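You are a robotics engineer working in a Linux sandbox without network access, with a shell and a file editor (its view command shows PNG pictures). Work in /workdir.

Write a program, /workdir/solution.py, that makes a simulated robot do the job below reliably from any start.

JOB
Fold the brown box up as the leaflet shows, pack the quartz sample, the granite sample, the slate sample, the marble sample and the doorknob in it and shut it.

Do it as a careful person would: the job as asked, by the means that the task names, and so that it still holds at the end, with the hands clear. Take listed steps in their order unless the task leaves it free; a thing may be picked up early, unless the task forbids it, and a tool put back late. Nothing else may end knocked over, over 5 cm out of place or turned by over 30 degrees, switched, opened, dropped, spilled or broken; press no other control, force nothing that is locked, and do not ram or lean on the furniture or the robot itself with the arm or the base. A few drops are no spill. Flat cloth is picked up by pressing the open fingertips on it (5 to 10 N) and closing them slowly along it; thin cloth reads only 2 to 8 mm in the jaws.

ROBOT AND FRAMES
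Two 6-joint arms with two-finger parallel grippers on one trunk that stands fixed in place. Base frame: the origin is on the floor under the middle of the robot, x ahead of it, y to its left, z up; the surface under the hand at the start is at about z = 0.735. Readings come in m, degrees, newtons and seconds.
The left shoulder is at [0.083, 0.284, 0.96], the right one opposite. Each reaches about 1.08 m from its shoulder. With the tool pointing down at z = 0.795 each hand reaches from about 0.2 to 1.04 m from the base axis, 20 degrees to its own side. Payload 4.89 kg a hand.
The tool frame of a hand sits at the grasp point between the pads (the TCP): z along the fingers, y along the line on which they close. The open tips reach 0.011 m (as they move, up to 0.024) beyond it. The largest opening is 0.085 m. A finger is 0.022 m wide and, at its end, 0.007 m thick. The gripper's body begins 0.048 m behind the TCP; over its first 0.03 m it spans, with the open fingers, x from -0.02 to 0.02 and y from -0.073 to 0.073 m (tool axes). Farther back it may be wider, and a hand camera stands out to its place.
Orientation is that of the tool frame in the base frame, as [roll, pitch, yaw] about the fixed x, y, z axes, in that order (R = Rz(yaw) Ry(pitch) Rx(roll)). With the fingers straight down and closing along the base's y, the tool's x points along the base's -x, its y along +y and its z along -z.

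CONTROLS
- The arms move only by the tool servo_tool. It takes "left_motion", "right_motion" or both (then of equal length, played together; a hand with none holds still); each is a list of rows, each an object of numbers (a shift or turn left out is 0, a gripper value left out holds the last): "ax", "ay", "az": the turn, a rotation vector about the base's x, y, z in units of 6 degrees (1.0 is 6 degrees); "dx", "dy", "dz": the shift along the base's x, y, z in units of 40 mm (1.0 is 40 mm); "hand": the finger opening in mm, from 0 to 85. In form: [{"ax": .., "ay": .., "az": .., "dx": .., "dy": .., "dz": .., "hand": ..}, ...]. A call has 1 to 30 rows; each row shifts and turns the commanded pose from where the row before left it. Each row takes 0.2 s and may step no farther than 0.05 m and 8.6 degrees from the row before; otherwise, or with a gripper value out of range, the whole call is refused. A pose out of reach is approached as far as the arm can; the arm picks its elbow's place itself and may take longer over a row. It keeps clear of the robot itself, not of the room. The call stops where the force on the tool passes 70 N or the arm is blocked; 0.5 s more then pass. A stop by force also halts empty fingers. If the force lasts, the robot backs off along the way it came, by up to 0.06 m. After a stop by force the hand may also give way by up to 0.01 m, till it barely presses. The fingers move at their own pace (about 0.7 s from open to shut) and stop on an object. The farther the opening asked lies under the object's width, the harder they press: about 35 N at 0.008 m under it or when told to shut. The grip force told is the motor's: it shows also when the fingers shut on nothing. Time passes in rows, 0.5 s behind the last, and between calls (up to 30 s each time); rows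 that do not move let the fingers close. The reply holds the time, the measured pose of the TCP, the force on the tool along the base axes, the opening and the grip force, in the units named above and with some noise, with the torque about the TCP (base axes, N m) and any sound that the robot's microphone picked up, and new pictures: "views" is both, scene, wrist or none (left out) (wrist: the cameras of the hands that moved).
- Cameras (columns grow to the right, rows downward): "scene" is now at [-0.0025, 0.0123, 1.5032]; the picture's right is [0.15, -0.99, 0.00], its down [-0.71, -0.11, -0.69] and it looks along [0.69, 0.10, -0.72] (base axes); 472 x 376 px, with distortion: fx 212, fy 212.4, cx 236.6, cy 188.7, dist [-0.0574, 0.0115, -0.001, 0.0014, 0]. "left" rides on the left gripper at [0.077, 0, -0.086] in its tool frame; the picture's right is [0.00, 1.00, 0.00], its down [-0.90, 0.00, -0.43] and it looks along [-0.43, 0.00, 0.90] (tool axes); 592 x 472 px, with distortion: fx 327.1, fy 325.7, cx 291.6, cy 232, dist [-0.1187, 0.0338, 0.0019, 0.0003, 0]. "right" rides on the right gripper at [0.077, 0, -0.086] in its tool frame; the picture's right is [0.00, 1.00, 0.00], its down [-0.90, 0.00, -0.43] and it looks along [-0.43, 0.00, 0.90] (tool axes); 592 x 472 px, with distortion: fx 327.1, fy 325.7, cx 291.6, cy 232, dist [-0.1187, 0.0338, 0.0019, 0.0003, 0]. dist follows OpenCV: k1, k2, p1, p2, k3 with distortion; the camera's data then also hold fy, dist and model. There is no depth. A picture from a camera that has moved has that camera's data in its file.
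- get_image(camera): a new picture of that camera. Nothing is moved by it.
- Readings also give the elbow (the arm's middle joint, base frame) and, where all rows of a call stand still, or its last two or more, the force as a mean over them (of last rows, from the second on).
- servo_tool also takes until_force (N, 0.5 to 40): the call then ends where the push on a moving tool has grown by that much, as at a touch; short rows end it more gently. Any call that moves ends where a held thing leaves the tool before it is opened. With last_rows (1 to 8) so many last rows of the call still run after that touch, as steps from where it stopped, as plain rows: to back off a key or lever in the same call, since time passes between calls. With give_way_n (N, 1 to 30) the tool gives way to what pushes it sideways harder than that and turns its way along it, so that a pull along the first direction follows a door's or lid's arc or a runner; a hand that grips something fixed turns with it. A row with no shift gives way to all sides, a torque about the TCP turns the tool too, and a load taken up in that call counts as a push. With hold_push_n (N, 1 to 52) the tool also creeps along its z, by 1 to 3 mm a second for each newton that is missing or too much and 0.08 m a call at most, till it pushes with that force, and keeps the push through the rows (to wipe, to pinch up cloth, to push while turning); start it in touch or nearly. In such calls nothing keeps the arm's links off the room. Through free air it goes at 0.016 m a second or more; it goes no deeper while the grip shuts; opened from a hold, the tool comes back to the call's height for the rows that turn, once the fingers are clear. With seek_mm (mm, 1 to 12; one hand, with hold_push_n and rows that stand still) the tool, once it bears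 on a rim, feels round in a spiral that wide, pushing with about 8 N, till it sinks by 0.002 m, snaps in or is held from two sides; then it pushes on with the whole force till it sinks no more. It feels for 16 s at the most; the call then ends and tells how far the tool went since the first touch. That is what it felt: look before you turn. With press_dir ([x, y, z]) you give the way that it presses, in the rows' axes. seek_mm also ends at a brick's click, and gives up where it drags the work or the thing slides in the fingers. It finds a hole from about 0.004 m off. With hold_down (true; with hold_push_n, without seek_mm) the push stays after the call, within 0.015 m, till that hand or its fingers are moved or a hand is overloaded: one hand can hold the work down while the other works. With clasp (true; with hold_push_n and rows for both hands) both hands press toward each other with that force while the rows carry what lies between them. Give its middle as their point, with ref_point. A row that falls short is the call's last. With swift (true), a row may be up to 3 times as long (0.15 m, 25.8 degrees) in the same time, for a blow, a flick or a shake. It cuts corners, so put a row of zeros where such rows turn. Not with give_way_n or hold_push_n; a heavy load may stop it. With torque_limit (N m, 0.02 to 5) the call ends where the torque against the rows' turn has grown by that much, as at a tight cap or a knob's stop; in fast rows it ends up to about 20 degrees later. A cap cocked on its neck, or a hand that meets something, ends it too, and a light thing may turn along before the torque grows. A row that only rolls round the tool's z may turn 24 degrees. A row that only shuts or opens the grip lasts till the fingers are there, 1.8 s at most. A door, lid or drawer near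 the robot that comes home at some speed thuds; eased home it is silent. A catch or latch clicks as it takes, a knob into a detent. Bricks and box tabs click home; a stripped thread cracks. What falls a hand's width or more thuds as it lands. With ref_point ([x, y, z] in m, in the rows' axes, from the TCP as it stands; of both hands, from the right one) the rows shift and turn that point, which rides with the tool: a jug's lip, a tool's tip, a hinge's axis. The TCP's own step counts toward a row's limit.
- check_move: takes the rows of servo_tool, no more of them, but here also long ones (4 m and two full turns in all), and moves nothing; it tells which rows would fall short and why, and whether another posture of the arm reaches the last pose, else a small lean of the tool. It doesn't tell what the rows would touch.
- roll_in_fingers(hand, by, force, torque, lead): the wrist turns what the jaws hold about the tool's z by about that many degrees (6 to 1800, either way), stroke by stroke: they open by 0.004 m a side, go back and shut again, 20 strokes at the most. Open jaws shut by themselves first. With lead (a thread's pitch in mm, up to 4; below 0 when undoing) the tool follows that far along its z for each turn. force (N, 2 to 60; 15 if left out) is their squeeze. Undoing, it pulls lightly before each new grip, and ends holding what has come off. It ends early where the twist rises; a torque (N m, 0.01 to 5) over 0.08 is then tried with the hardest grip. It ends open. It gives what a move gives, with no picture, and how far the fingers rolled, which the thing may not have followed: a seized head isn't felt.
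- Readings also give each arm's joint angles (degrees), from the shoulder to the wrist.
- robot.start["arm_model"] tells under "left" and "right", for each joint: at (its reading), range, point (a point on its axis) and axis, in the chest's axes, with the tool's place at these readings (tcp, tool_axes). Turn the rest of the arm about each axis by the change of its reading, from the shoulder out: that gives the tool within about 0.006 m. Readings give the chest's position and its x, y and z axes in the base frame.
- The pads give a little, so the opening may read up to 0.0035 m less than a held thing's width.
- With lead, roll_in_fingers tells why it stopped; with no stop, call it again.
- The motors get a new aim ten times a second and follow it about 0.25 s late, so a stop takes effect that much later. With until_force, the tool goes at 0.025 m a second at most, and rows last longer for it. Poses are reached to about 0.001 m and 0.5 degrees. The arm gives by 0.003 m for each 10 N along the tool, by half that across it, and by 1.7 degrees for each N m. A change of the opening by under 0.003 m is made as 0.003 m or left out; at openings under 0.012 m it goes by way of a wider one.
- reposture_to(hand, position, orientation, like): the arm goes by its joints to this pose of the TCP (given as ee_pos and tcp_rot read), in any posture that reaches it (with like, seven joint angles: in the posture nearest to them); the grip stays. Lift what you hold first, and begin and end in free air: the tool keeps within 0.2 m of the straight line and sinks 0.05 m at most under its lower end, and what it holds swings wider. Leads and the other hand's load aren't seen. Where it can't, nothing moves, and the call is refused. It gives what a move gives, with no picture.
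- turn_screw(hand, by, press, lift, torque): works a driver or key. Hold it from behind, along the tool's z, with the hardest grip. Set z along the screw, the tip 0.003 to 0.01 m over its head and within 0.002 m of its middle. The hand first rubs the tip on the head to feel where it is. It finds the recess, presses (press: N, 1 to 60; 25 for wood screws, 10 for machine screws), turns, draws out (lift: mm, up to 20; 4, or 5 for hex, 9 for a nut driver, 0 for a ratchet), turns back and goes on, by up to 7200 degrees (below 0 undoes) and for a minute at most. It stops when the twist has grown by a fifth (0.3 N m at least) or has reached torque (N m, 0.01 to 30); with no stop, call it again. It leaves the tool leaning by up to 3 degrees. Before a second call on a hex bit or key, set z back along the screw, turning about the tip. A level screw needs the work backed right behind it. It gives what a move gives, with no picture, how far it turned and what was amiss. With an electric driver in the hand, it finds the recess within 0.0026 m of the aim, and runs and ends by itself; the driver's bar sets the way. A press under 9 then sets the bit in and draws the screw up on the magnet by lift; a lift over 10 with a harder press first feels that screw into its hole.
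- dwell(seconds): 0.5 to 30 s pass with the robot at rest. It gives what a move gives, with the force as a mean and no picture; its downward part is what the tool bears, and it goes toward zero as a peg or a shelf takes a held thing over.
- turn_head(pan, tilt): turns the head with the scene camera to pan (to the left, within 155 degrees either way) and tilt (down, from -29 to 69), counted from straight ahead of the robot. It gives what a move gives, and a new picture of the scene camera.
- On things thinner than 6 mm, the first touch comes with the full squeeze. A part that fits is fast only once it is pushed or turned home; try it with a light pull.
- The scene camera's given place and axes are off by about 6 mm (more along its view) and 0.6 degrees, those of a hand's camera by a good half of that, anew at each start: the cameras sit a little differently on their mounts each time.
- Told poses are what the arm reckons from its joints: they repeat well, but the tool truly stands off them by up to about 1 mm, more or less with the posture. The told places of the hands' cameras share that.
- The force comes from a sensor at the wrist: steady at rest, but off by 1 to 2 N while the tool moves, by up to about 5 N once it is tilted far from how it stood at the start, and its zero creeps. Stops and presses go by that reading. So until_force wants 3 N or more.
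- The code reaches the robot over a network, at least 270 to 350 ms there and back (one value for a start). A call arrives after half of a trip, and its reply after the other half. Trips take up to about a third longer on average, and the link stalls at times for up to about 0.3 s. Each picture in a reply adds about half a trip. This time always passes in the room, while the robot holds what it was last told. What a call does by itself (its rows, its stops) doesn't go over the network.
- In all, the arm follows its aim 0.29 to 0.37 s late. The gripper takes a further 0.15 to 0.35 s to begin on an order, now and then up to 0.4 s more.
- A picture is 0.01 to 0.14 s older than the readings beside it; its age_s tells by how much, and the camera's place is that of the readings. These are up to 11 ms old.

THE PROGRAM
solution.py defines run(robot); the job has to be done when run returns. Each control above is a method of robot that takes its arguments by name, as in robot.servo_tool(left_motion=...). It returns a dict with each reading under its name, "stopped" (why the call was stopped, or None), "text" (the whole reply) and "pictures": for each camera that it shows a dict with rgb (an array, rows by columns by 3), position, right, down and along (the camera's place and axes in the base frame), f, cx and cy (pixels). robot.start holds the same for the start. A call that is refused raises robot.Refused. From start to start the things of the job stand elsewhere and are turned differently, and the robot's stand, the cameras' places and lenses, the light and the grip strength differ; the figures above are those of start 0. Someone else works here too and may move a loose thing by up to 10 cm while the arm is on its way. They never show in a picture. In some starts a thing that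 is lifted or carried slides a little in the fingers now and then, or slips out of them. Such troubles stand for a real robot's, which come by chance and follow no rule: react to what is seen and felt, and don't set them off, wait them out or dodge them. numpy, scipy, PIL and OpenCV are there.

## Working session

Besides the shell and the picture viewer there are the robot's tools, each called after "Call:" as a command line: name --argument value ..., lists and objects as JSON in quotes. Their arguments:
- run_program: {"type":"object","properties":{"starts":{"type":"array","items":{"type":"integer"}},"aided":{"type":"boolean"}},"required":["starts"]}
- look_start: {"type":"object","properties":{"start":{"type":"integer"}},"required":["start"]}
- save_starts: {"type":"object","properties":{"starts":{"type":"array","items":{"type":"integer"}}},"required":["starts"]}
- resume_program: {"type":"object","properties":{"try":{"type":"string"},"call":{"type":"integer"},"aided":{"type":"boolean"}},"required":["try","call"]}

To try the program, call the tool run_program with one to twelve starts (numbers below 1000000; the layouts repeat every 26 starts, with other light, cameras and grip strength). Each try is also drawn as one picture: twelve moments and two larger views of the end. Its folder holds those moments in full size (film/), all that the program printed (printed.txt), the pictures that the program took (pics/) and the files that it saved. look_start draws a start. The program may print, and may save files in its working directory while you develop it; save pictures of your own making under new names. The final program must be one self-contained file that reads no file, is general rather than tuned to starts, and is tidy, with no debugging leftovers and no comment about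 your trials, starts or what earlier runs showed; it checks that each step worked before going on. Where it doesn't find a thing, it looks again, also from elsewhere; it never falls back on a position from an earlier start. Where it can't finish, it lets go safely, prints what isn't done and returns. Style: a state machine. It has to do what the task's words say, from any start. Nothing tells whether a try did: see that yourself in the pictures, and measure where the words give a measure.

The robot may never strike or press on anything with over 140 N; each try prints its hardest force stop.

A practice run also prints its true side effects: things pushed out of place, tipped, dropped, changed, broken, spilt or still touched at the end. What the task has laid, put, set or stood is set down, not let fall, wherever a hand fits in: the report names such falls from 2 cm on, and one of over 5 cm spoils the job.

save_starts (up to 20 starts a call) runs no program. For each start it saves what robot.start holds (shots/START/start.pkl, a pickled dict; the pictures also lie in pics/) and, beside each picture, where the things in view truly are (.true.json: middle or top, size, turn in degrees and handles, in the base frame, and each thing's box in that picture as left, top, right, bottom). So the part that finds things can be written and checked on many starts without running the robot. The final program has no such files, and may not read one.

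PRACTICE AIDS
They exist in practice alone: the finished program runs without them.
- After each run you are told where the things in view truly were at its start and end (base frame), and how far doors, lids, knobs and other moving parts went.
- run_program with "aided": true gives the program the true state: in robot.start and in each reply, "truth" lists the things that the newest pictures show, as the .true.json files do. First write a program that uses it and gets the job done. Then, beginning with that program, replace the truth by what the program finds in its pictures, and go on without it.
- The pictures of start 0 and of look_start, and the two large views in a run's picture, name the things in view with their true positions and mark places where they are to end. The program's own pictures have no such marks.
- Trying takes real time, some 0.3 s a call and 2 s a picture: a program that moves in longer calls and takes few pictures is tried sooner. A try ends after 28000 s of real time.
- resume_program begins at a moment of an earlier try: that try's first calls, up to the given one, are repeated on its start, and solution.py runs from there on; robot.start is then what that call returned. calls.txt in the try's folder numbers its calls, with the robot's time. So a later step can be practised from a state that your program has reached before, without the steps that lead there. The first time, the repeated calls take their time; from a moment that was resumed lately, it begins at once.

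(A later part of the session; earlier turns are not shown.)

```bash
cd /workdir && ls && ls dev dev/src && wc -l dev/src/*.py
```

```text
dev
pics
runs
shots
solution.py
start0
dev:
build.py
colours.py
edges.json
fake.py
fake_sol.py
geo.py
kin.py
lib.py
lib0.py
lib_exp_final.py
logs.py
m_left0.png
m_left1.png
m_left2.png
m_right0.png
m_right1.png
m_right2.png
m_scene0.png
m_scene1.png
m_scene2.png
mk.sh
replay.py
shim.py
src
summ.py
t.png
t2.png
tr.sh
vis.py
vtest.py

dev/src:
a_base.py
b_hands.py
c_vision.py
d_moves.py
e_job.py
  139 dev/src/a_base.py
  184 dev/src/b_hands.py
  375 dev/src/c_vision.py
  214 dev/src/d_moves.py
  436 dev/src/e_job.py
 1348 total
```

```bash
cd /workdir && cat dev/src/a_base.py dev/src/b_hands.py
```

```text
"""Fold the flat brown box, pack the four samples and the doorknob in it and shut it.

Lengths are in millimetres and angles in degrees. Most poses are given in the box frame: its origin is on the
table under the middle of the box's base, u points away from the robot, v toward the lid and z up.

Card springs back, so every crease is bent well past its right angle while the other hand holds the work down.
After each step a hand camera measures where the box is and how its panels stand.
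"""
from collections import Counter, namedtuple
import re

import cv2
import numpy as np
from scipy import ndimage, optimize
from scipy.spatial import KDTree
from scipy.spatial.transform import Rotation

X, Y, Z = np.eye(3)
HANDS = ('left', 'right')
TABLE_Z = 735.0


class Setback(Exception):
    """A step could not be carried out."""


def sin(angle):
    return np.sin(np.radians(angle))


def cos(angle):
    return np.cos(np.radians(angle))


def vec(*parts):
    return np.array(parts, float)


def turned(axis, angle):
    return Rotation.from_rotvec(np.asarray(axis) * np.radians(angle)).as_matrix()


def wrapped(angle, period=360):
    return (angle + period / 2) % period - period / 2


# ------------------------------------------------------------------ the box

CARD = 3.0
WALL_TOP = 51.0
Panel = namedtuple('Panel', 'parent hinge out outline')


def both_halves(half):
    return half + [(-u, v) for u, v in reversed(half)]


def cut_pattern():
    """Each panel's parent, a point of its crease, the way it extends from there and its outline, all laid flat."""
    panels = {
        'base': Panel(None, (0, 0), (0, 1), both_halves([(76.5, -81.6), (76.5, 81.6)])),
        'front wall': Panel('base', (0, -81.6), (0, -1), both_halves([(76.5, -81.6), (76.5, -129.8)])),
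        'wall top': Panel('front wall', (0, -129.8), (0, -1), both_halves([(73.5, -129.8), (73.5, -136.6)])),
        'inner wall': Panel('wall top', (0, -136.6), (0, -1), both_halves(
            [(73.5, -136.6), (70.5, -183), (58, -183), (58, -185.7), (25, -185.7), (25, -183)])),
        'back wall': Panel('base', (0, 81.6), (0, 1), both_halves([(76.5, 81.6), (76.5, 129.7)])),
        'lid': Panel('back wall', (0, 129.7), (0, 1), both_halves([(72, 129.7), (72, 282.8)])),
        'flap': Panel('lid', (0, 282.8), (0, 1), both_halves([(66.5, 282.8), (55.5, 321.5)])),
    }
    for name, s in (('near', -1), ('far', 1)):
        side = f'{name} side'
        for panel, parent, (u, v), (du, dv), outline in (
                (side, 'base', (76.5, 0), (1, 0), [(76.5, -78.3), (124.5, -78.3), (124.5, 78.3), (76.5, 78.3)]),
                (f'{name} front ear', side, (76.5, -78.3), (0, -1),
                 [(79.5, -78.3), (79.5, -138.5), (112, -138.5), (122.5, -119), (122.5, -78.3)]),
                (f'{name} back ear', side, (76.5, 78.3), (0, 1),
                 [(79.5, 78.3), (79.5, 132.5), (112, 132.5), (122.5, 113), (122.5, 78.3)]),
                (f'{name} wing', 'lid', (72, 235), (1, 0),
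                 [(72, 135), (88, 142), (102, 157), (111.5, 178), (111.5, 259), (72, 275)])):
            panels[panel] = Panel(parent, (s * u, v), (s * du, dv), [(s * a, b) for a, b in outline])
    return panels


PANELS = cut_pattern()


def reach_of(name):
    """How far a panel extends from its crease."""
    panel = PANELS[name]
    return max(np.subtract(corner, panel.hinge) @ panel.out for corner in panel.outline)


class Crease(namedtuple('Crease', 'point out up')):
    """A point of a crease, and the panel's direction and inner normal before it is bent."""

    def direction(self, angle):
        return self.out * cos(angle) + self.up * sin(angle)

    def normal(self, angle):
        return self.up * cos(angle) - self.out * sin(angle)

    def back(self, angle, radius):
        """The point on the panel's outer face at this distance from the crease."""
        return self.point + radius * self.direction(angle) - CARD / 2 * self.normal(angle)

    def moved(self, shift):
        return self._replace(point=self.point + shift)


def placing(name, angles):
    """The turn and shift that take a panel from the flat pattern to where it stands, in the box frame."""
    panel = PANELS[name]
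    if panel.parent is None:
        return np.eye(3), np.zeros(3)
    turn, shift = placing(panel.parent, angles)
    bend = turned(np.cross(vec(*panel.out, 0), Z), angles.get(name, 0))
    hinge = vec(*panel.hinge, CARD / 2)
    return turn @ bend, shift + turn @ (hinge - bend @ hinge)


def crease_of(name, angles=None):
    panel = PANELS[name]
    turn, shift = placing(panel.parent, angles or {})
    return Crease(turn @ vec(*panel.hinge, CARD / 2) + shift, turn @ vec(*panel.out, 0), turn @ Z)


class Frame(namedtuple('Frame', 'x y yaw')):
    """A frame that lies on the table."""

    @property
    def axes(self):
        return turned(Z, self.yaw)

    def to_base(self, points):
        return np.asarray(points) @ self.axes.T + vec(self.x, self.y, TABLE_Z)

    def from_base(self, points):
        return (np.asarray(points) - vec(self.x, self.y, TABLE_Z)) @ self.axes


# ------------------------------------------------------------------ the hands

Pose = namedtuple('Pose', 'tip axes opening', defaults=[0])
DOWN = turned(Y, 180)
STILL = {'dx': 0.0}
FINGER_HALF_WIDTH = 11.0
FINGER_HALF_THICKNESS = 7.0
GIVE = 0.45                 # how far the arm yields to a push, per newton
SHUT_FINGERS = np.array([(x, side * np.interp(depth, [0, 25, 60], [6.5, 7.5, 28]), -depth)
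                         for x in (-FINGER_HALF_WIDTH, FINGER_HALF_WIDTH) for side in (-1, 1) for depth in range(50)])


def leaning(right=0, back=0, yaw=0):
    """Fingers down, the wrist leaning to the right (-v) and back toward the robot (-u); yaw turns all of it."""
    return turned(Z, yaw) @ turned(Y, -back) @ turned(X, right) @ DOWN


def finger_reach(opening):
    """How far the fingertips reach beyond the TCP: they swing on an arc."""
    return np.sqrt(57.5 ** 2 - (min(opening, 85) / 2 - 5.5) ** 2) - 33


def finger_at(point, axes, opening, side):
    """The pose that puts the tip of one finger (on side +-1 of the tool's y) at this point."""
    return Pose(point - side * opening / 2 * axes[:, 1], axes, opening)


def shifted(pose, u=0, v=0, z=0):
    return pose._replace(tip=pose.tip + vec(u, v, z))


def at_height(pose, z):
    return pose._replace(tip=vec(*pose.tip[:2], z))


class Hands:
    """Moves the fingertips along paths that are given in a frame on the table."""

    def __init__(self, robot):
        self.robot, self.reply, self.frame = robot, robot.start, Frame(0, 0, 0)
        self.aim, self.told_opening, self.heard = {}, {}, []
        for hand in HANDS:
            self.aim[hand] = self.tcp(hand)
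            self.told_opening[hand] = min(round(self.opening(hand)), 85)

    def call(self, control, **arguments):
        self.reply = getattr(self.robot, control)(**arguments)
        for line in self.reply['text'].splitlines():
            if line.startswith('heard'):
                self.heard += re.findall(r'click|thud', line)
        return self.reply

    def tcp(self, hand):
        axes = Rotation.from_euler('xyz', self.reply[hand + '_tcp_rot'], degrees=True).as_matrix()
        return 1000 * np.array(self.reply[hand + '_ee_pos']), axes

    def opening(self, hand):
        return 1000 * self.reply[hand + '_opening']

    def force(self, hand):
        return np.array(self.reply[hand + '_ft_force']) @ self.frame.axes

    def pose(self, hand):
        """Where the hand is, with the opening that it was last told."""
        position, axes = self.tcp(hand)
        opening = self.told_opening[hand]
        tip = self.frame.from_base(position + finger_reach(opening) * axes[:, 2])
        return Pose(tip, self.frame.axes.T @ axes, opening)

    def target(self, pose):
        axes = self.frame.axes @ pose.axes
        return self.frame.to_base(pose.tip) - finger_reach(pose.opening) * axes[:, 2], axes

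    def rows(self, paths, step, turn):
        """Rows that take the hands through their paths in step, and the row at which each waypoint is reached."""
        legs = {}
        for hand, path in paths.items():
            stops = [self.aim[hand]] + [self.target(pose) for pose in path]
            legs[hand] = [(b[0] - a[0], Rotation.from_matrix(b[1] @ a[1].T).as_rotvec(degrees=True))
                          for a, b in zip(stops, stops[1:])]
        counts = np.max([[max(1, np.linalg.norm(shift) / step, np.linalg.norm(spin) / turn) for shift, spin in leg]
                         for leg in legs.values()], axis=0)
        counts = np.ceil(counts).astype(int)
        rows = {hand: [] for hand in paths}
        for hand, path in paths.items():
            opening = self.told_opening[hand]
            for pose, (shift, spin), count in zip(path, legs[hand], counts):
                row = dict(zip(('dx', 'dy', 'dz', 'ax', 'ay', 'az'), (np.r_[shift / 40, spin / 6] / count).tolist()))
                first = row if pose.opening == opening else dict(row, hand=float(pose.opening))
                rows[hand] += [first] + [row] * (count - 1)
                opening = pose.opening
        return rows, np.cumsum(counts)

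    def play(self, rows, options):
        """Returns None if all rows ran as asked, else the number of the row in which they stopped, and why."""
        total = len(next(iter(rows.values())))
        for first in range(0, total, 30):
            motions = {hand + '_motion': part[first:first + 30] for hand, part in rows.items()}
            reply = self.call('servo_tool', **motions, **options)
            if reply['stopped']:
                row = re.search(r'row (\d+)', reply['stopped'])
                return first + (int(row.group(1)) if row else 1), reply['stopped']
            if 'out of reach' in reply['text']:
                return first + 30, 'out of reach'
        return None

    def move(self, step=45, turn=8, rest=0, carrying=False, touch=None, **paths):
        """Runs through the hands' waypoints; returns False if a touch or the loss of the load ended it early."""
        for _ in range(4):
            rows, ends = self.rows(paths, step, turn)
            stop = self.play({hand: part + [STILL] * rest for hand, part in rows.items()},
                             {'until_force': touch} if touch else {})
            if stop is None:
                for hand, path in paths.items():
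                    self.aim[hand], self.told_opening[hand] = self.target(path[-1]), path[-1].opening
                return True
            row, reason = stop
            leg = min(np.searchsorted(ends, row), len(ends) - 1)
            for hand, path in paths.items():
                self.aim[hand], self.told_opening[hand] = self.tcp(hand), path[leg].opening
            if 'held thing' in reason:
                if carrying:
                    return False
            elif reason != 'out of reach':
                if touch and 'limit' not in reason:
                    return False
                break
            paths = {hand: path[leg:] for hand, path in paths.items()}
        raise Setback(reason)

    def go(self, hand, *path, **how):
        return self.move(**{hand: path}, **how)

    def settle(self, hand, *path, **how):
        """A move that ends at rest in free air, where the aim can be set right after a press."""
        self.go(hand, *path, rest=1, **how)
        if np.linalg.norm(self.aim[hand][0] - self.tcp(hand)[0]) > 1.5:
            self.aim[hand] = self.tcp(hand)

    def rise(self, hand, height):
        pose = self.pose(hand)
        self.settle(hand, at_height(pose, max(pose.tip[2], height)))

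    def grip(self, hand, opening):
        self.call('servo_tool', **{hand + '_motion': [{'hand': float(opening)}]})
        self.told_opening[hand] = opening
        return self.opening(hand)

    def wait(self, seconds):
        if seconds:
            self.call('dwell', seconds=seconds)

    def hold_down(self, hand, newtons=35):
        """Presses down from just above the card and keeps pressing until this hand moves again."""
        self.call('servo_tool', **{hand + '_motion': [STILL] * 6},
                  hold_push_n=newtons, hold_down=True, press_dir=[0, 0, -1])
        self.bear(hand)
        if self.force(hand)[2] < 0.7 * newtons:
            raise Setback(f'the {hand} hand does not bear on the card')

    def drag(self, goal, **presses):
        """Presses the fingertips on the card below them and slides it along until the frame lies at the goal."""
        start, change = np.array(self.frame), np.subtract(goal, self.frame)
        count = int(np.clip(max(np.hypot(*change[:2]) / 7, abs(change[2]) / 1.5), 3, 22))
        stops = [Frame(*(start + share * change)) for share in np.linspace(0, 1, count + 1)[1:]]
        paths = {hand: [pose._replace(tip=self.frame.from_base(stop.to_base(pose.tip)),
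                                      axes=self.frame.axes.T @ stop.axes @ pose.axes) for stop in stops]
                 for hand, pose in presses.items()}
        rows, _ = self.rows(paths, 45, 8)
        self.call('servo_tool', **{hand + '_motion': [STILL] * 6 + rows[hand] + [STILL] * 2 for hand in rows},
                  hold_push_n=10, press_dir=[0, 0, -1])
        self.frame = goal
        for hand in presses:
            self.bear(hand)

    def bear(self, hand):
        """Takes note that a press has left the arm's aim below the place where its hand is."""
        position, axes = self.tcp(hand)
        self.aim[hand] = position - GIVE * self.force(hand)[2] * Z, axes

    def picture(self, hand):
        return self.robot.get_image(camera=hand)['pictures'][hand]
```

```bash
cd /workdir && cat dev/src/c_vision.py
```

```text
# ------------------------------------------------------------------ seeing lines

SLANTS = np.arange(0, 180, 15)
BROWN, BLUE = -0.22, -0.73      # limits of a colour's warmth, counted from that of card and wood


def tints(rgb, floor):
    """Log brightness, redness and yellowness."""
    red, green, blue = np.moveaxis(np.log(rgb + floor), -1, 0)
    return np.dstack([green, red - green, green - blue])


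def bell(slant, length, width):
    """A filter that smooths along a line of this slant, and each tap's distance from that line."""
    row, column = np.mgrid[-10:11, -10:11]
    along, across = column * cos(slant) + row * sin(slant), row * cos(slant) - column * sin(slant)
    weights = np.exp(-((along / length) ** 2 + (across / width) ** 2) / 2)
    return weights / weights.sum(), across


def beside(image, slant, distance):
    return [np.roll(image, (round(way * cos(slant)), round(-way * sin(slant))), (0, 1)) for way in (-distance, distance)]


def sharp_steps(image, slant):
    """The height of the colour step across a line of this slant; soft slopes, such as shadows, count little."""
    weights = np.multiply(*bell(slant, 3.5, 1))
    steps = np.linalg.norm(cv2.filter2D(image, -1, weights / weights[weights > 0].sum()), axis=-1)
    return np.maximum(steps - np.minimum(*beside(steps, slant, 3.4)), 0)


def dashed_lines(image, slant):
    """How strongly a narrow line of this slant is dashed, as the cut edge of corrugated card is."""
    ripple = np.abs(cv2.filter2D(image, -1, bell(slant, 0.8, 0.8)[0] - bell(slant, 3, 0.8)[0]))
    ripple = cv2.filter2D(ripple, -1, bell(slant, 5, 0.9)[0])
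    return np.maximum(ripple - np.maximum(*beside(ripple, slant, 4.5)), 0)


def clear_of_gripper(shape, opening):
    """The part of a hand camera's picture that its own fingers do not hide."""
    mask, inner = np.ones(shape, np.uint8), 1.3 * opening
    top = 264 + inner / 7
    finger = np.array([(inner - 9, top), (inner + 42, top), (inner + 70, 330), (305, 430 - 0.7 * inner), (305, 480),
                       (-5, 480), (-5, 415), (inner - 32, 415), (inner - 20, 300)])
    for side in (-1, 1):
        cv2.fillPoly(mask, [(finger * (side, 1) + (shape[1] / 2 - 2, 0)).astype(np.int32)], 0)
    return mask > 0


class View:
    """A hand camera's picture. Its mount is the camera's error: a shift and a turn in its own axes."""

    def __init__(self, hand, picture, opening, mount):
        self.hand = hand
        self.told = 1000 * np.array(picture['position']), np.transpose([picture[k] for k in ('right', 'down', 'along')])
        self.focus, self.centre = vec(picture['f'], picture['fy']), vec(picture['cx'], picture['cy'])
        self.distortion = picture['dist']
        self.remount(mount)
        rgb = picture['rgb'].astype(np.float32)
        self.clear = clear_of_gripper(rgb.shape[:2], opening)
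        self.colour = tints(cv2.GaussianBlur(rgb, (0, 0), 2), 4)
        self.colour -= np.median(self.colour[self.clear & (self.colour[..., 1:].sum(-1) > 0.3)], axis=0)
        self.warmth = self.colour[..., 1:].sum(-1)
        brown = self.clear & ndimage.binary_erosion(self.warmth > BROWN, iterations=3)
        weighted = tints(rgb, 15) * np.float32([1, 3, 2])
        steps = np.array([sharp_steps(weighted, slant) for slant in SLANTS])
        faint = 0.025 + 1.5 * np.percentile(steps[:, brown], 80)
        self.outlines = Cue(self, steps, 2 * faint, self.clear)
        self.card_outlines = Cue(self, steps, faint, brown)
        self.dashes = Cue(self, np.array([dashed_lines(weighted[..., 0], slant) for slant in SLANTS]), 0.015, brown)

    def remount(self, mount):
        position, axes = self.told
        self.position = position + axes @ mount[:3]
        self.axes = axes @ Rotation.from_rotvec(mount[3:], degrees=True).as_matrix()

    def project(self, points):
        local = (points - self.position) @ self.axes
        depth = np.maximum(local[..., 2], 20)
        x, y = local[..., 0] / depth, local[..., 1] / depth
        k1, k2, p1, p2, k3 = self.distortion
        square = x * x + y * y
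        gain = 1 + square * (k1 + square * (k2 + square * k3)) + 2 * (p1 * y + p2 * x)
        return np.stack([x * gain + p2 * square, y * gain + p1 * square], axis=-1) * self.focus + self.centre

    def cells(self, pixels):
        rows, columns = self.clear.shape
        return (np.clip(pixels[..., 1] + 0.5, 0, rows - 1).astype(int),
                np.clip(pixels[..., 0] + 0.5, 0, columns - 1).astype(int))

    def at(self, image, points):
        """What a map of the picture holds at these points."""
        return image[self.cells(self.project(points))]


class Cue:
    """How strongly a view shows one kind of line at each slant and pixel. A model's edge is a pair of near points."""

    def __init__(self, view, strength, faint, mask):
        self.view, self.strength, self.faint, self.spread = view, strength, faint, {}
        self.mask = ndimage.binary_erosion(mask, iterations=2)

    def lines(self, edges):
        """The pixel, direction and slant number of each edge."""
        ends = self.view.project(edges)
        direction = ends[..., 1, :] - ends[..., 0, :]
        slant = np.rint(np.arctan2(direction[..., 1], direction[..., 0]) / np.pi * len(SLANTS)).astype(int)
        return ends[..., 0, :] + direction / 2, direction, slant % len(SLANTS)

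    def shares(self, edges):
        """Edges that fall on one another in the picture share one vote."""
        pixels = self.lines(edges)[0]
        return 1 / np.maximum(KDTree(pixels).query_ball_point(pixels, 5, return_length=True), 1)

    def clarity(self, strength):
        return strength / (strength + self.faint)

    def support(self, edges, slack=1):
        """From -0.5 to 0.5: whether the picture shows each edge within slack pixels; 0 where it cannot tell."""
        if slack not in self.spread:
            kernel = np.ones((2 * slack + 1,) * 2, np.uint8)
            self.spread[slack] = np.array([self.clarity(cv2.dilate(layer, kernel)) - 0.5
                                           for layer in self.strength]) * self.mask
        pixels, _, slant = self.lines(edges)
        return self.spread[slack][(slant, *self.view.cells(pixels))]

    def nearest(self, edges, reach):
        """For each edge: the pixel of the line that the picture shows nearby, its normal and its weight."""
        pixels, direction, slant = self.lines(edges)
        normal = direction[:, ::-1] * (-1, 1) / (np.linalg.norm(direction, axis=1, keepdims=True) + 1e-6)
        offsets = np.arange(-reach - 1, reach + 1.1, 0.5)
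        probes = pixels[:, None] + offsets[:, None] * normal[:, None]
        profile = ndimage.map_coordinates(
            self.strength, [slant[:, None] + 0 * offsets, probes[..., 1], probes[..., 0]], order=1)
        before, here, after = profile[:, :-4], profile[:, 2:-2], profile[:, 4:]
        merit = self.clarity(here) * (here > before) * (here >= after) * np.exp(-(offsets[2:-2] / reach) ** 2)
        best = np.arange(len(edges)), merit.argmax(axis=1)
        bend = np.minimum(before[best] - 2 * here[best] + after[best], -1e-6)
        offset = offsets[2:-2][best[1]] + np.clip((before[best] - after[best]) / (2 * bend), -0.5, 0.5)
        weight = self.clarity(here[best]) ** 2 * (merit[best] > 0) * self.mask[self.view.cells(pixels)]
        return pixels + offset[:, None] * normal, normal, weight * self.shares(edges)


def grid(*ranges):
    return np.stack(np.meshgrid(*ranges, indexing='ij'), axis=-1).reshape(-1, len(ranges))


def around(reach, step):
    return np.arange(-np.ceil(reach / step), np.ceil(reach / step) + 1) * step


def edges_along(corners, spacing):
    """Edges spread over the sides of a polygon."""
    edges = []
    for start, end in zip(np.array(corners, float), np.roll(corners, -1, axis=0)):
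        length = np.linalg.norm(end - start)
        count = round(length / spacing)
        edges += [start + (end - start) * ((k + 0.5) / count + vec(-1, 1) / length)[:, None] for k in range(count)]
    return np.array(edges)


def laid_at(points, frames):
    """The points of a shape in the base frame, for each of many frames."""
    frames = np.reshape(frames, (-1,) + (1,) * (points.ndim - 1) + (3,))
    c, s, (u, v, z) = cos(frames[..., 2]), sin(frames[..., 2]), np.moveaxis(points, -1, 0)
    return np.stack([frames[..., 0] + c * u - s * v, frames[..., 1] + s * u + c * v, TABLE_Z + z + 0 * c], axis=-1)


def laid(shape, frame):
    """A shape is a list of cues, each with the edges that it should show."""
    return [(cue, frame.to_base(edges)) for cue, edges in shape]


def votes(shape, slack=1):
    return np.concatenate([cue.support(edges, slack) * cue.shares(edges) for cue, edges in shape])


def fit_of(shape):
    """The mean support of those edges that can be judged, lessened if they are few."""
    judged = sum((cue.support(edges) != 0) @ cue.shares(edges) for cue, edges in shape)
    return votes(shape).sum() / max(judged, 20)


def search(shape, guess, reach, swing, step):
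    """The frame within reach and swing of a guess at which a shape is best borne out, from coarse to fine."""
    view, outline = shape[0][0].view, shape[0][1]
    pivot = outline.mean(axis=(0, 1)) * (1, 1, 0)
    middle, radius = guess.to_base(pivot), np.sqrt(2 * np.mean((outline - pivot)[..., :2] ** 2))
    steps, scale = vec(step, step, np.degrees(step / radius)), view.focus[0] / np.linalg.norm(view.position - middle)
    frames = vec(*middle[:2], guess.yaw) + grid(around(reach, step), around(reach, step), around(swing, steps[2]))
    parts = [(cue, edges - pivot, cue.shares(guess.to_base(edges))) for cue, edges in shape]
    while True:
        skip, slack = 1 + len(outline) * len(frames) // 3000000, round(0.55 * steps[0] * scale)
        scores = [sum(cue.support(laid_at(edges[::skip], some), slack) @ shares[::skip] for cue, edges, shares in parts)
                  for some in np.array_split(frames, 1 + len(frames) // 1000)]
        frames = frames[np.argsort(-np.concatenate(scores))[:30]]
        if steps[0] < 1:
            x, y, yaw = frames[0]
            return Frame(*(vec(x, y, 0) - turned(Z, yaw) @ pivot)[:2], yaw)
        steps /= 2
        frames = np.unique((frames[:, None] + grid(*[(-1, 0, 1)] * 3) * steps).reshape(-1, 3).round(4), axis=0)


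def adjust(shape_for, guess, expected, leeway):
    """Least squares: the numbers for which shape_for(numbers), in the base frame, lies on the pictures' lines."""
    def pixels(numbers):
        return np.concatenate([cue.lines(edges)[0] for cue, edges in shape_for(numbers)])

    numbers, stiffness = np.array(guess, float), np.asarray(leeway, float) ** -2
    for reach in (3, 3, 2, 2, 2):
        found = [cue.nearest(edges, reach) for cue, edges in shape_for(numbers)]
        targets, normals, weights = map(np.concatenate, zip(*found))
        here = pixels(numbers)
        misses = np.sum((targets - here) * normals, axis=1)
        slopes = np.array([np.sum((pixels(numbers + 0.1 * unit) - here) * normals, axis=1) / 0.1
                           for unit in np.eye(len(numbers))])
        weighted = slopes * weights / (1 + (2.5 * misses / reach) ** 2)
        numbers += np.linalg.solve(weighted @ slopes.T + np.diag(stiffness),
                                   weighted @ misses + stiffness * (expected - numbers))
    return numbers


# ------------------------------------------------------------------ seeing the box

SLOTS = [[(s * u, v) for u, v in ((23.5, -78), (60, -78), (60, -73.5), (23.5, -73.5))] for s in (-1, 1)]
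NUMBER = {name: number for number, name in enumerate(PANELS)}


def lineage(name):
    return [name] + lineage(PANELS[name].parent) if name else []


class BoxModel:
    """The edges of both faces of each panel and the dashed middle of its cut edges, and which of them can be seen."""

    CORNER, FINENESS = vec(-130, -190), 3

    def __init__(self):
        self.pattern = np.full((520 * self.FINENESS, 260 * self.FINENESS), -1, np.int8)
        outlines = [(NUMBER[name], panel.outline) for name, panel in PANELS.items()]
        for number, outline in outlines + [(-1, slot) for slot in SLOTS]:
            cv2.fillPoly(self.pattern, [np.rint((outline - self.CORNER) * self.FINENESS).astype(np.int32)], number)
        parts = [(number, edges_along([(u, v, z) for u, v in outline], 6))
                 for number, outline in outlines + [(NUMBER['base'], slot) for slot in SLOTS] for z in (0, 1.5, CARD)]
        flat = np.concatenate([edges for _, edges in parts])
        owner = np.concatenate([[number] * len(edges) for number, edges in parts])
        middle, along = flat.mean(axis=1), (flat[:, 1] - flat[:, 0]) / 2
        neighbours = np.array([self.panel_at(middle + side * np.cross(along, Z)) for side in (-1, 1)])
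        crease = np.where(neighbours.min(axis=0) >= 0, neighbours.max(axis=0), -1)
        inner_corner, dashed = (crease >= 0) & (middle[:, 2] == CARD), middle[:, 2] == 1.5
        flat[inner_corner] += np.array([vec(*panel.out, 0) for panel in PANELS.values()])[owner[inner_corner], None] * 1.6
        keep = np.where(dashed, (crease < 0) & (np.abs(along[:, 1]) > 0.7), ~inner_corner | (crease == owner))
        self.flat, self.owner, self.crease, self.dashed = flat[keep], owner[keep], crease[keep], dashed[keep]

    def panel_at(self, points):
        cells = np.clip(np.rint((points[..., :2] - self.CORNER) * self.FINENESS), 0,
                        np.subtract(self.pattern.shape[::-1], 1)).astype(int)
        return self.pattern[cells[..., 1], cells[..., 0]]

    def posed(self, angles):
        """Each panel's turn and shift, and all edges in the box frame."""
        turns, shifts = map(np.array, zip(*[placing(name, angles) for name in PANELS]))
        return turns, shifts, self.flat @ turns[self.owner].transpose(0, 2, 1) + shifts[self.owner, None]

    def in_sight(self, view, panels, frame, angles):
        """For each cue, the numbers of those edges of the panels that it should show."""
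        turns, shifts, edges = self.posed(angles)
        folded = np.array([abs(angles[name]) > 25 for name in PANELS] + [True])
        chosen = np.flatnonzero(np.isin(self.owner, [NUMBER[name] for name in panels]) & folded[self.crease])
        starts = (edges[chosen].mean(axis=1) - shifts[:, None]) @ turns
        rays = (frame.from_base(view.position) - shifts[:, None]) @ turns - starts
        rays /= np.linalg.norm(rays, axis=-1, keepdims=True)
        hidden = self.dashed[chosen] & (np.abs(rays[self.owner[chosen], np.arange(len(chosen)), 2]) > 0.75)
        for face in (0, CARD):
            way = (face - starts[..., 2]) / (rays[..., 2] + 1e-9)
            met = self.panel_at(starts + way[..., None] * rays) == np.arange(len(PANELS))[:, None]
            hidden |= np.any(met & (way > 0.5), axis=0)
        chosen = chosen[~hidden]
        return [(view.card_outlines, chosen[~self.dashed[chosen]]), (view.dashes, chosen[self.dashed[chosen]])]

    def shape(self, sight, angles):
        edges = self.posed(angles)[2]
        return [(cue, edges[chosen]) for cue, chosen in sight if len(chosen)]


# ------------------------------------------------------------------ seeing the things

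Size = namedtuple('Size', 'length width height')
Thing = namedtuple('Thing', 'centre yaw')
THINGS = {'quartz sample': Size(56, 36, 20), 'granite sample': Size(56, 36, 20), 'slate sample': Size(56, 36, 20),
          'marble sample': Size(56, 36, 20), 'doorknob': Size(32, 32, 22)}


class Eyes:
    """What is known of the cameras' mounts, the box's place and its panels' angles."""

    MOUNT_LEEWAY = (3, 3, 5, 0.35, 0.35, 0.35)
    GOOD_FIT = 0.15

    def __init__(self):
        self.box = BoxModel()
        self.frame, self.angles = None, dict.fromkeys(PANELS, 0.0)
        self.mounts = {hand: np.zeros(6) for hand in HANDS}

    def shape(self, view, panels, frame, angles):
        return self.box.shape(self.box.in_sight(view, panels, frame, angles), angles)

    def scan(self, view, name, panels, frame, angles):
        """The angle of a panel at which the box's edges are best borne out."""
        def score(angle, slack):
            shape = self.shape(view, panels, frame, {**angles, name: angle})
            return votes(laid(shape, frame), slack).sum() - abs(angle - angles[name]) / 80

        step = min(4, 150 / reach_of(name))
        rough = sorted(np.arange(-70 if 'ear' in name else 0, 135, step), key=lambda angle: -score(angle, 2))[:5]
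        fine = np.unique(np.add.outer(rough, around(step / 2, step / 4)).round(3))
        return max(fine, key=lambda angle: score(angle, 0))

    def measure(self, view, names, panels, frame, reach, swing, step):
        """Searches for the box, then for the named panels' angles; returns how well all that fits, too."""
        def placed_without(unknown):
            return [panel for panel in panels if not set(lineage(panel)) & set(unknown)]

        def shape_for(numbers):
            return laid(self.box.shape(sight, {**angles, **dict(zip(names, numbers[3:]))}), Frame(*numbers[:3]))

        angles = dict(self.angles)
        frame = search(self.shape(view, placed_without(names), frame, angles), frame, reach, swing, step)
        for done, name in enumerate(names, 1):
            angles[name] = self.scan(view, name, placed_without(names[done:]), frame, angles)
        sight = self.box.in_sight(view, panels, frame, angles)
        guess = vec(*frame, *[angles[name] for name in names])
        numbers = adjust(shape_for, guess, guess, [3, 3, 1] + [3] * len(names))
        return fit_of(shape_for(numbers)), Frame(*numbers[:3]), dict(zip(names, numbers[3:]))

    def track(self, view, names=(), panels=PANELS):
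        """Finds the box near where it was or, failing that, farther off, and measures the named panels' angles."""
        for reach, swing, step in ((9, 3, 3), (120, 45, 8)):
            self.fit, frame, angles = self.measure(view, names, panels, self.frame, reach, swing, step)
            if self.fit > self.GOOD_FIT:
                self.frame = frame
                self.angles.update(angles)
                return True
        return False

    def find_blank(self, view):
        self.fit, frame, _ = self.measure(view, (), PANELS, Frame(760, 190, 0), 220, 50, 10)
        if self.fit > self.GOOD_FIT:
            self.frame = frame
        return self.fit > self.GOOD_FIT

    def calibrate(self, views):
        """Fits the box's place and both cameras' mounts to several views of the box."""
        def shape_for(numbers):
            for view in views:
                view.remount(numbers[3:].reshape(2, 6)[HANDS.index(view.hand)])
            return laid(sum(shapes, []), Frame(*numbers[:3]))

        def pixels(shape):
            return np.concatenate([cue.lines(edges)[0] for cue, edges in shape]).ravel()

        def misses(numbers):
            return np.r_[(pixels(shape_for(numbers)) - seen) / 10, (numbers - expected) / leeway]

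        shapes = [self.shape(view, PANELS, self.frame, self.angles) for view in views]
        seen = np.concatenate([pixels(laid(shape, search(shape, self.frame, 16, 3, 4))) for shape in shapes])
        expected, leeway = vec(*self.frame, *np.zeros(12)), vec(10, 10, 3, *self.MOUNT_LEEWAY * 2)
        numbers = optimize.least_squares(misses, expected, x_scale=leeway, max_nfev=5).x
        for _ in range(2):
            numbers = adjust(shape_for, numbers, expected, leeway)
        self.fit = min(fit_of([part]) for part in shape_for(numbers) if part[0] is part[0].view.card_outlines)
        if self.fit > self.GOOD_FIT:
            self.frame, self.mounts = Frame(*numbers[:3]), dict(zip(HANDS, numbers[3:].reshape(2, 6)))
        return self.fit > self.GOOD_FIT
```

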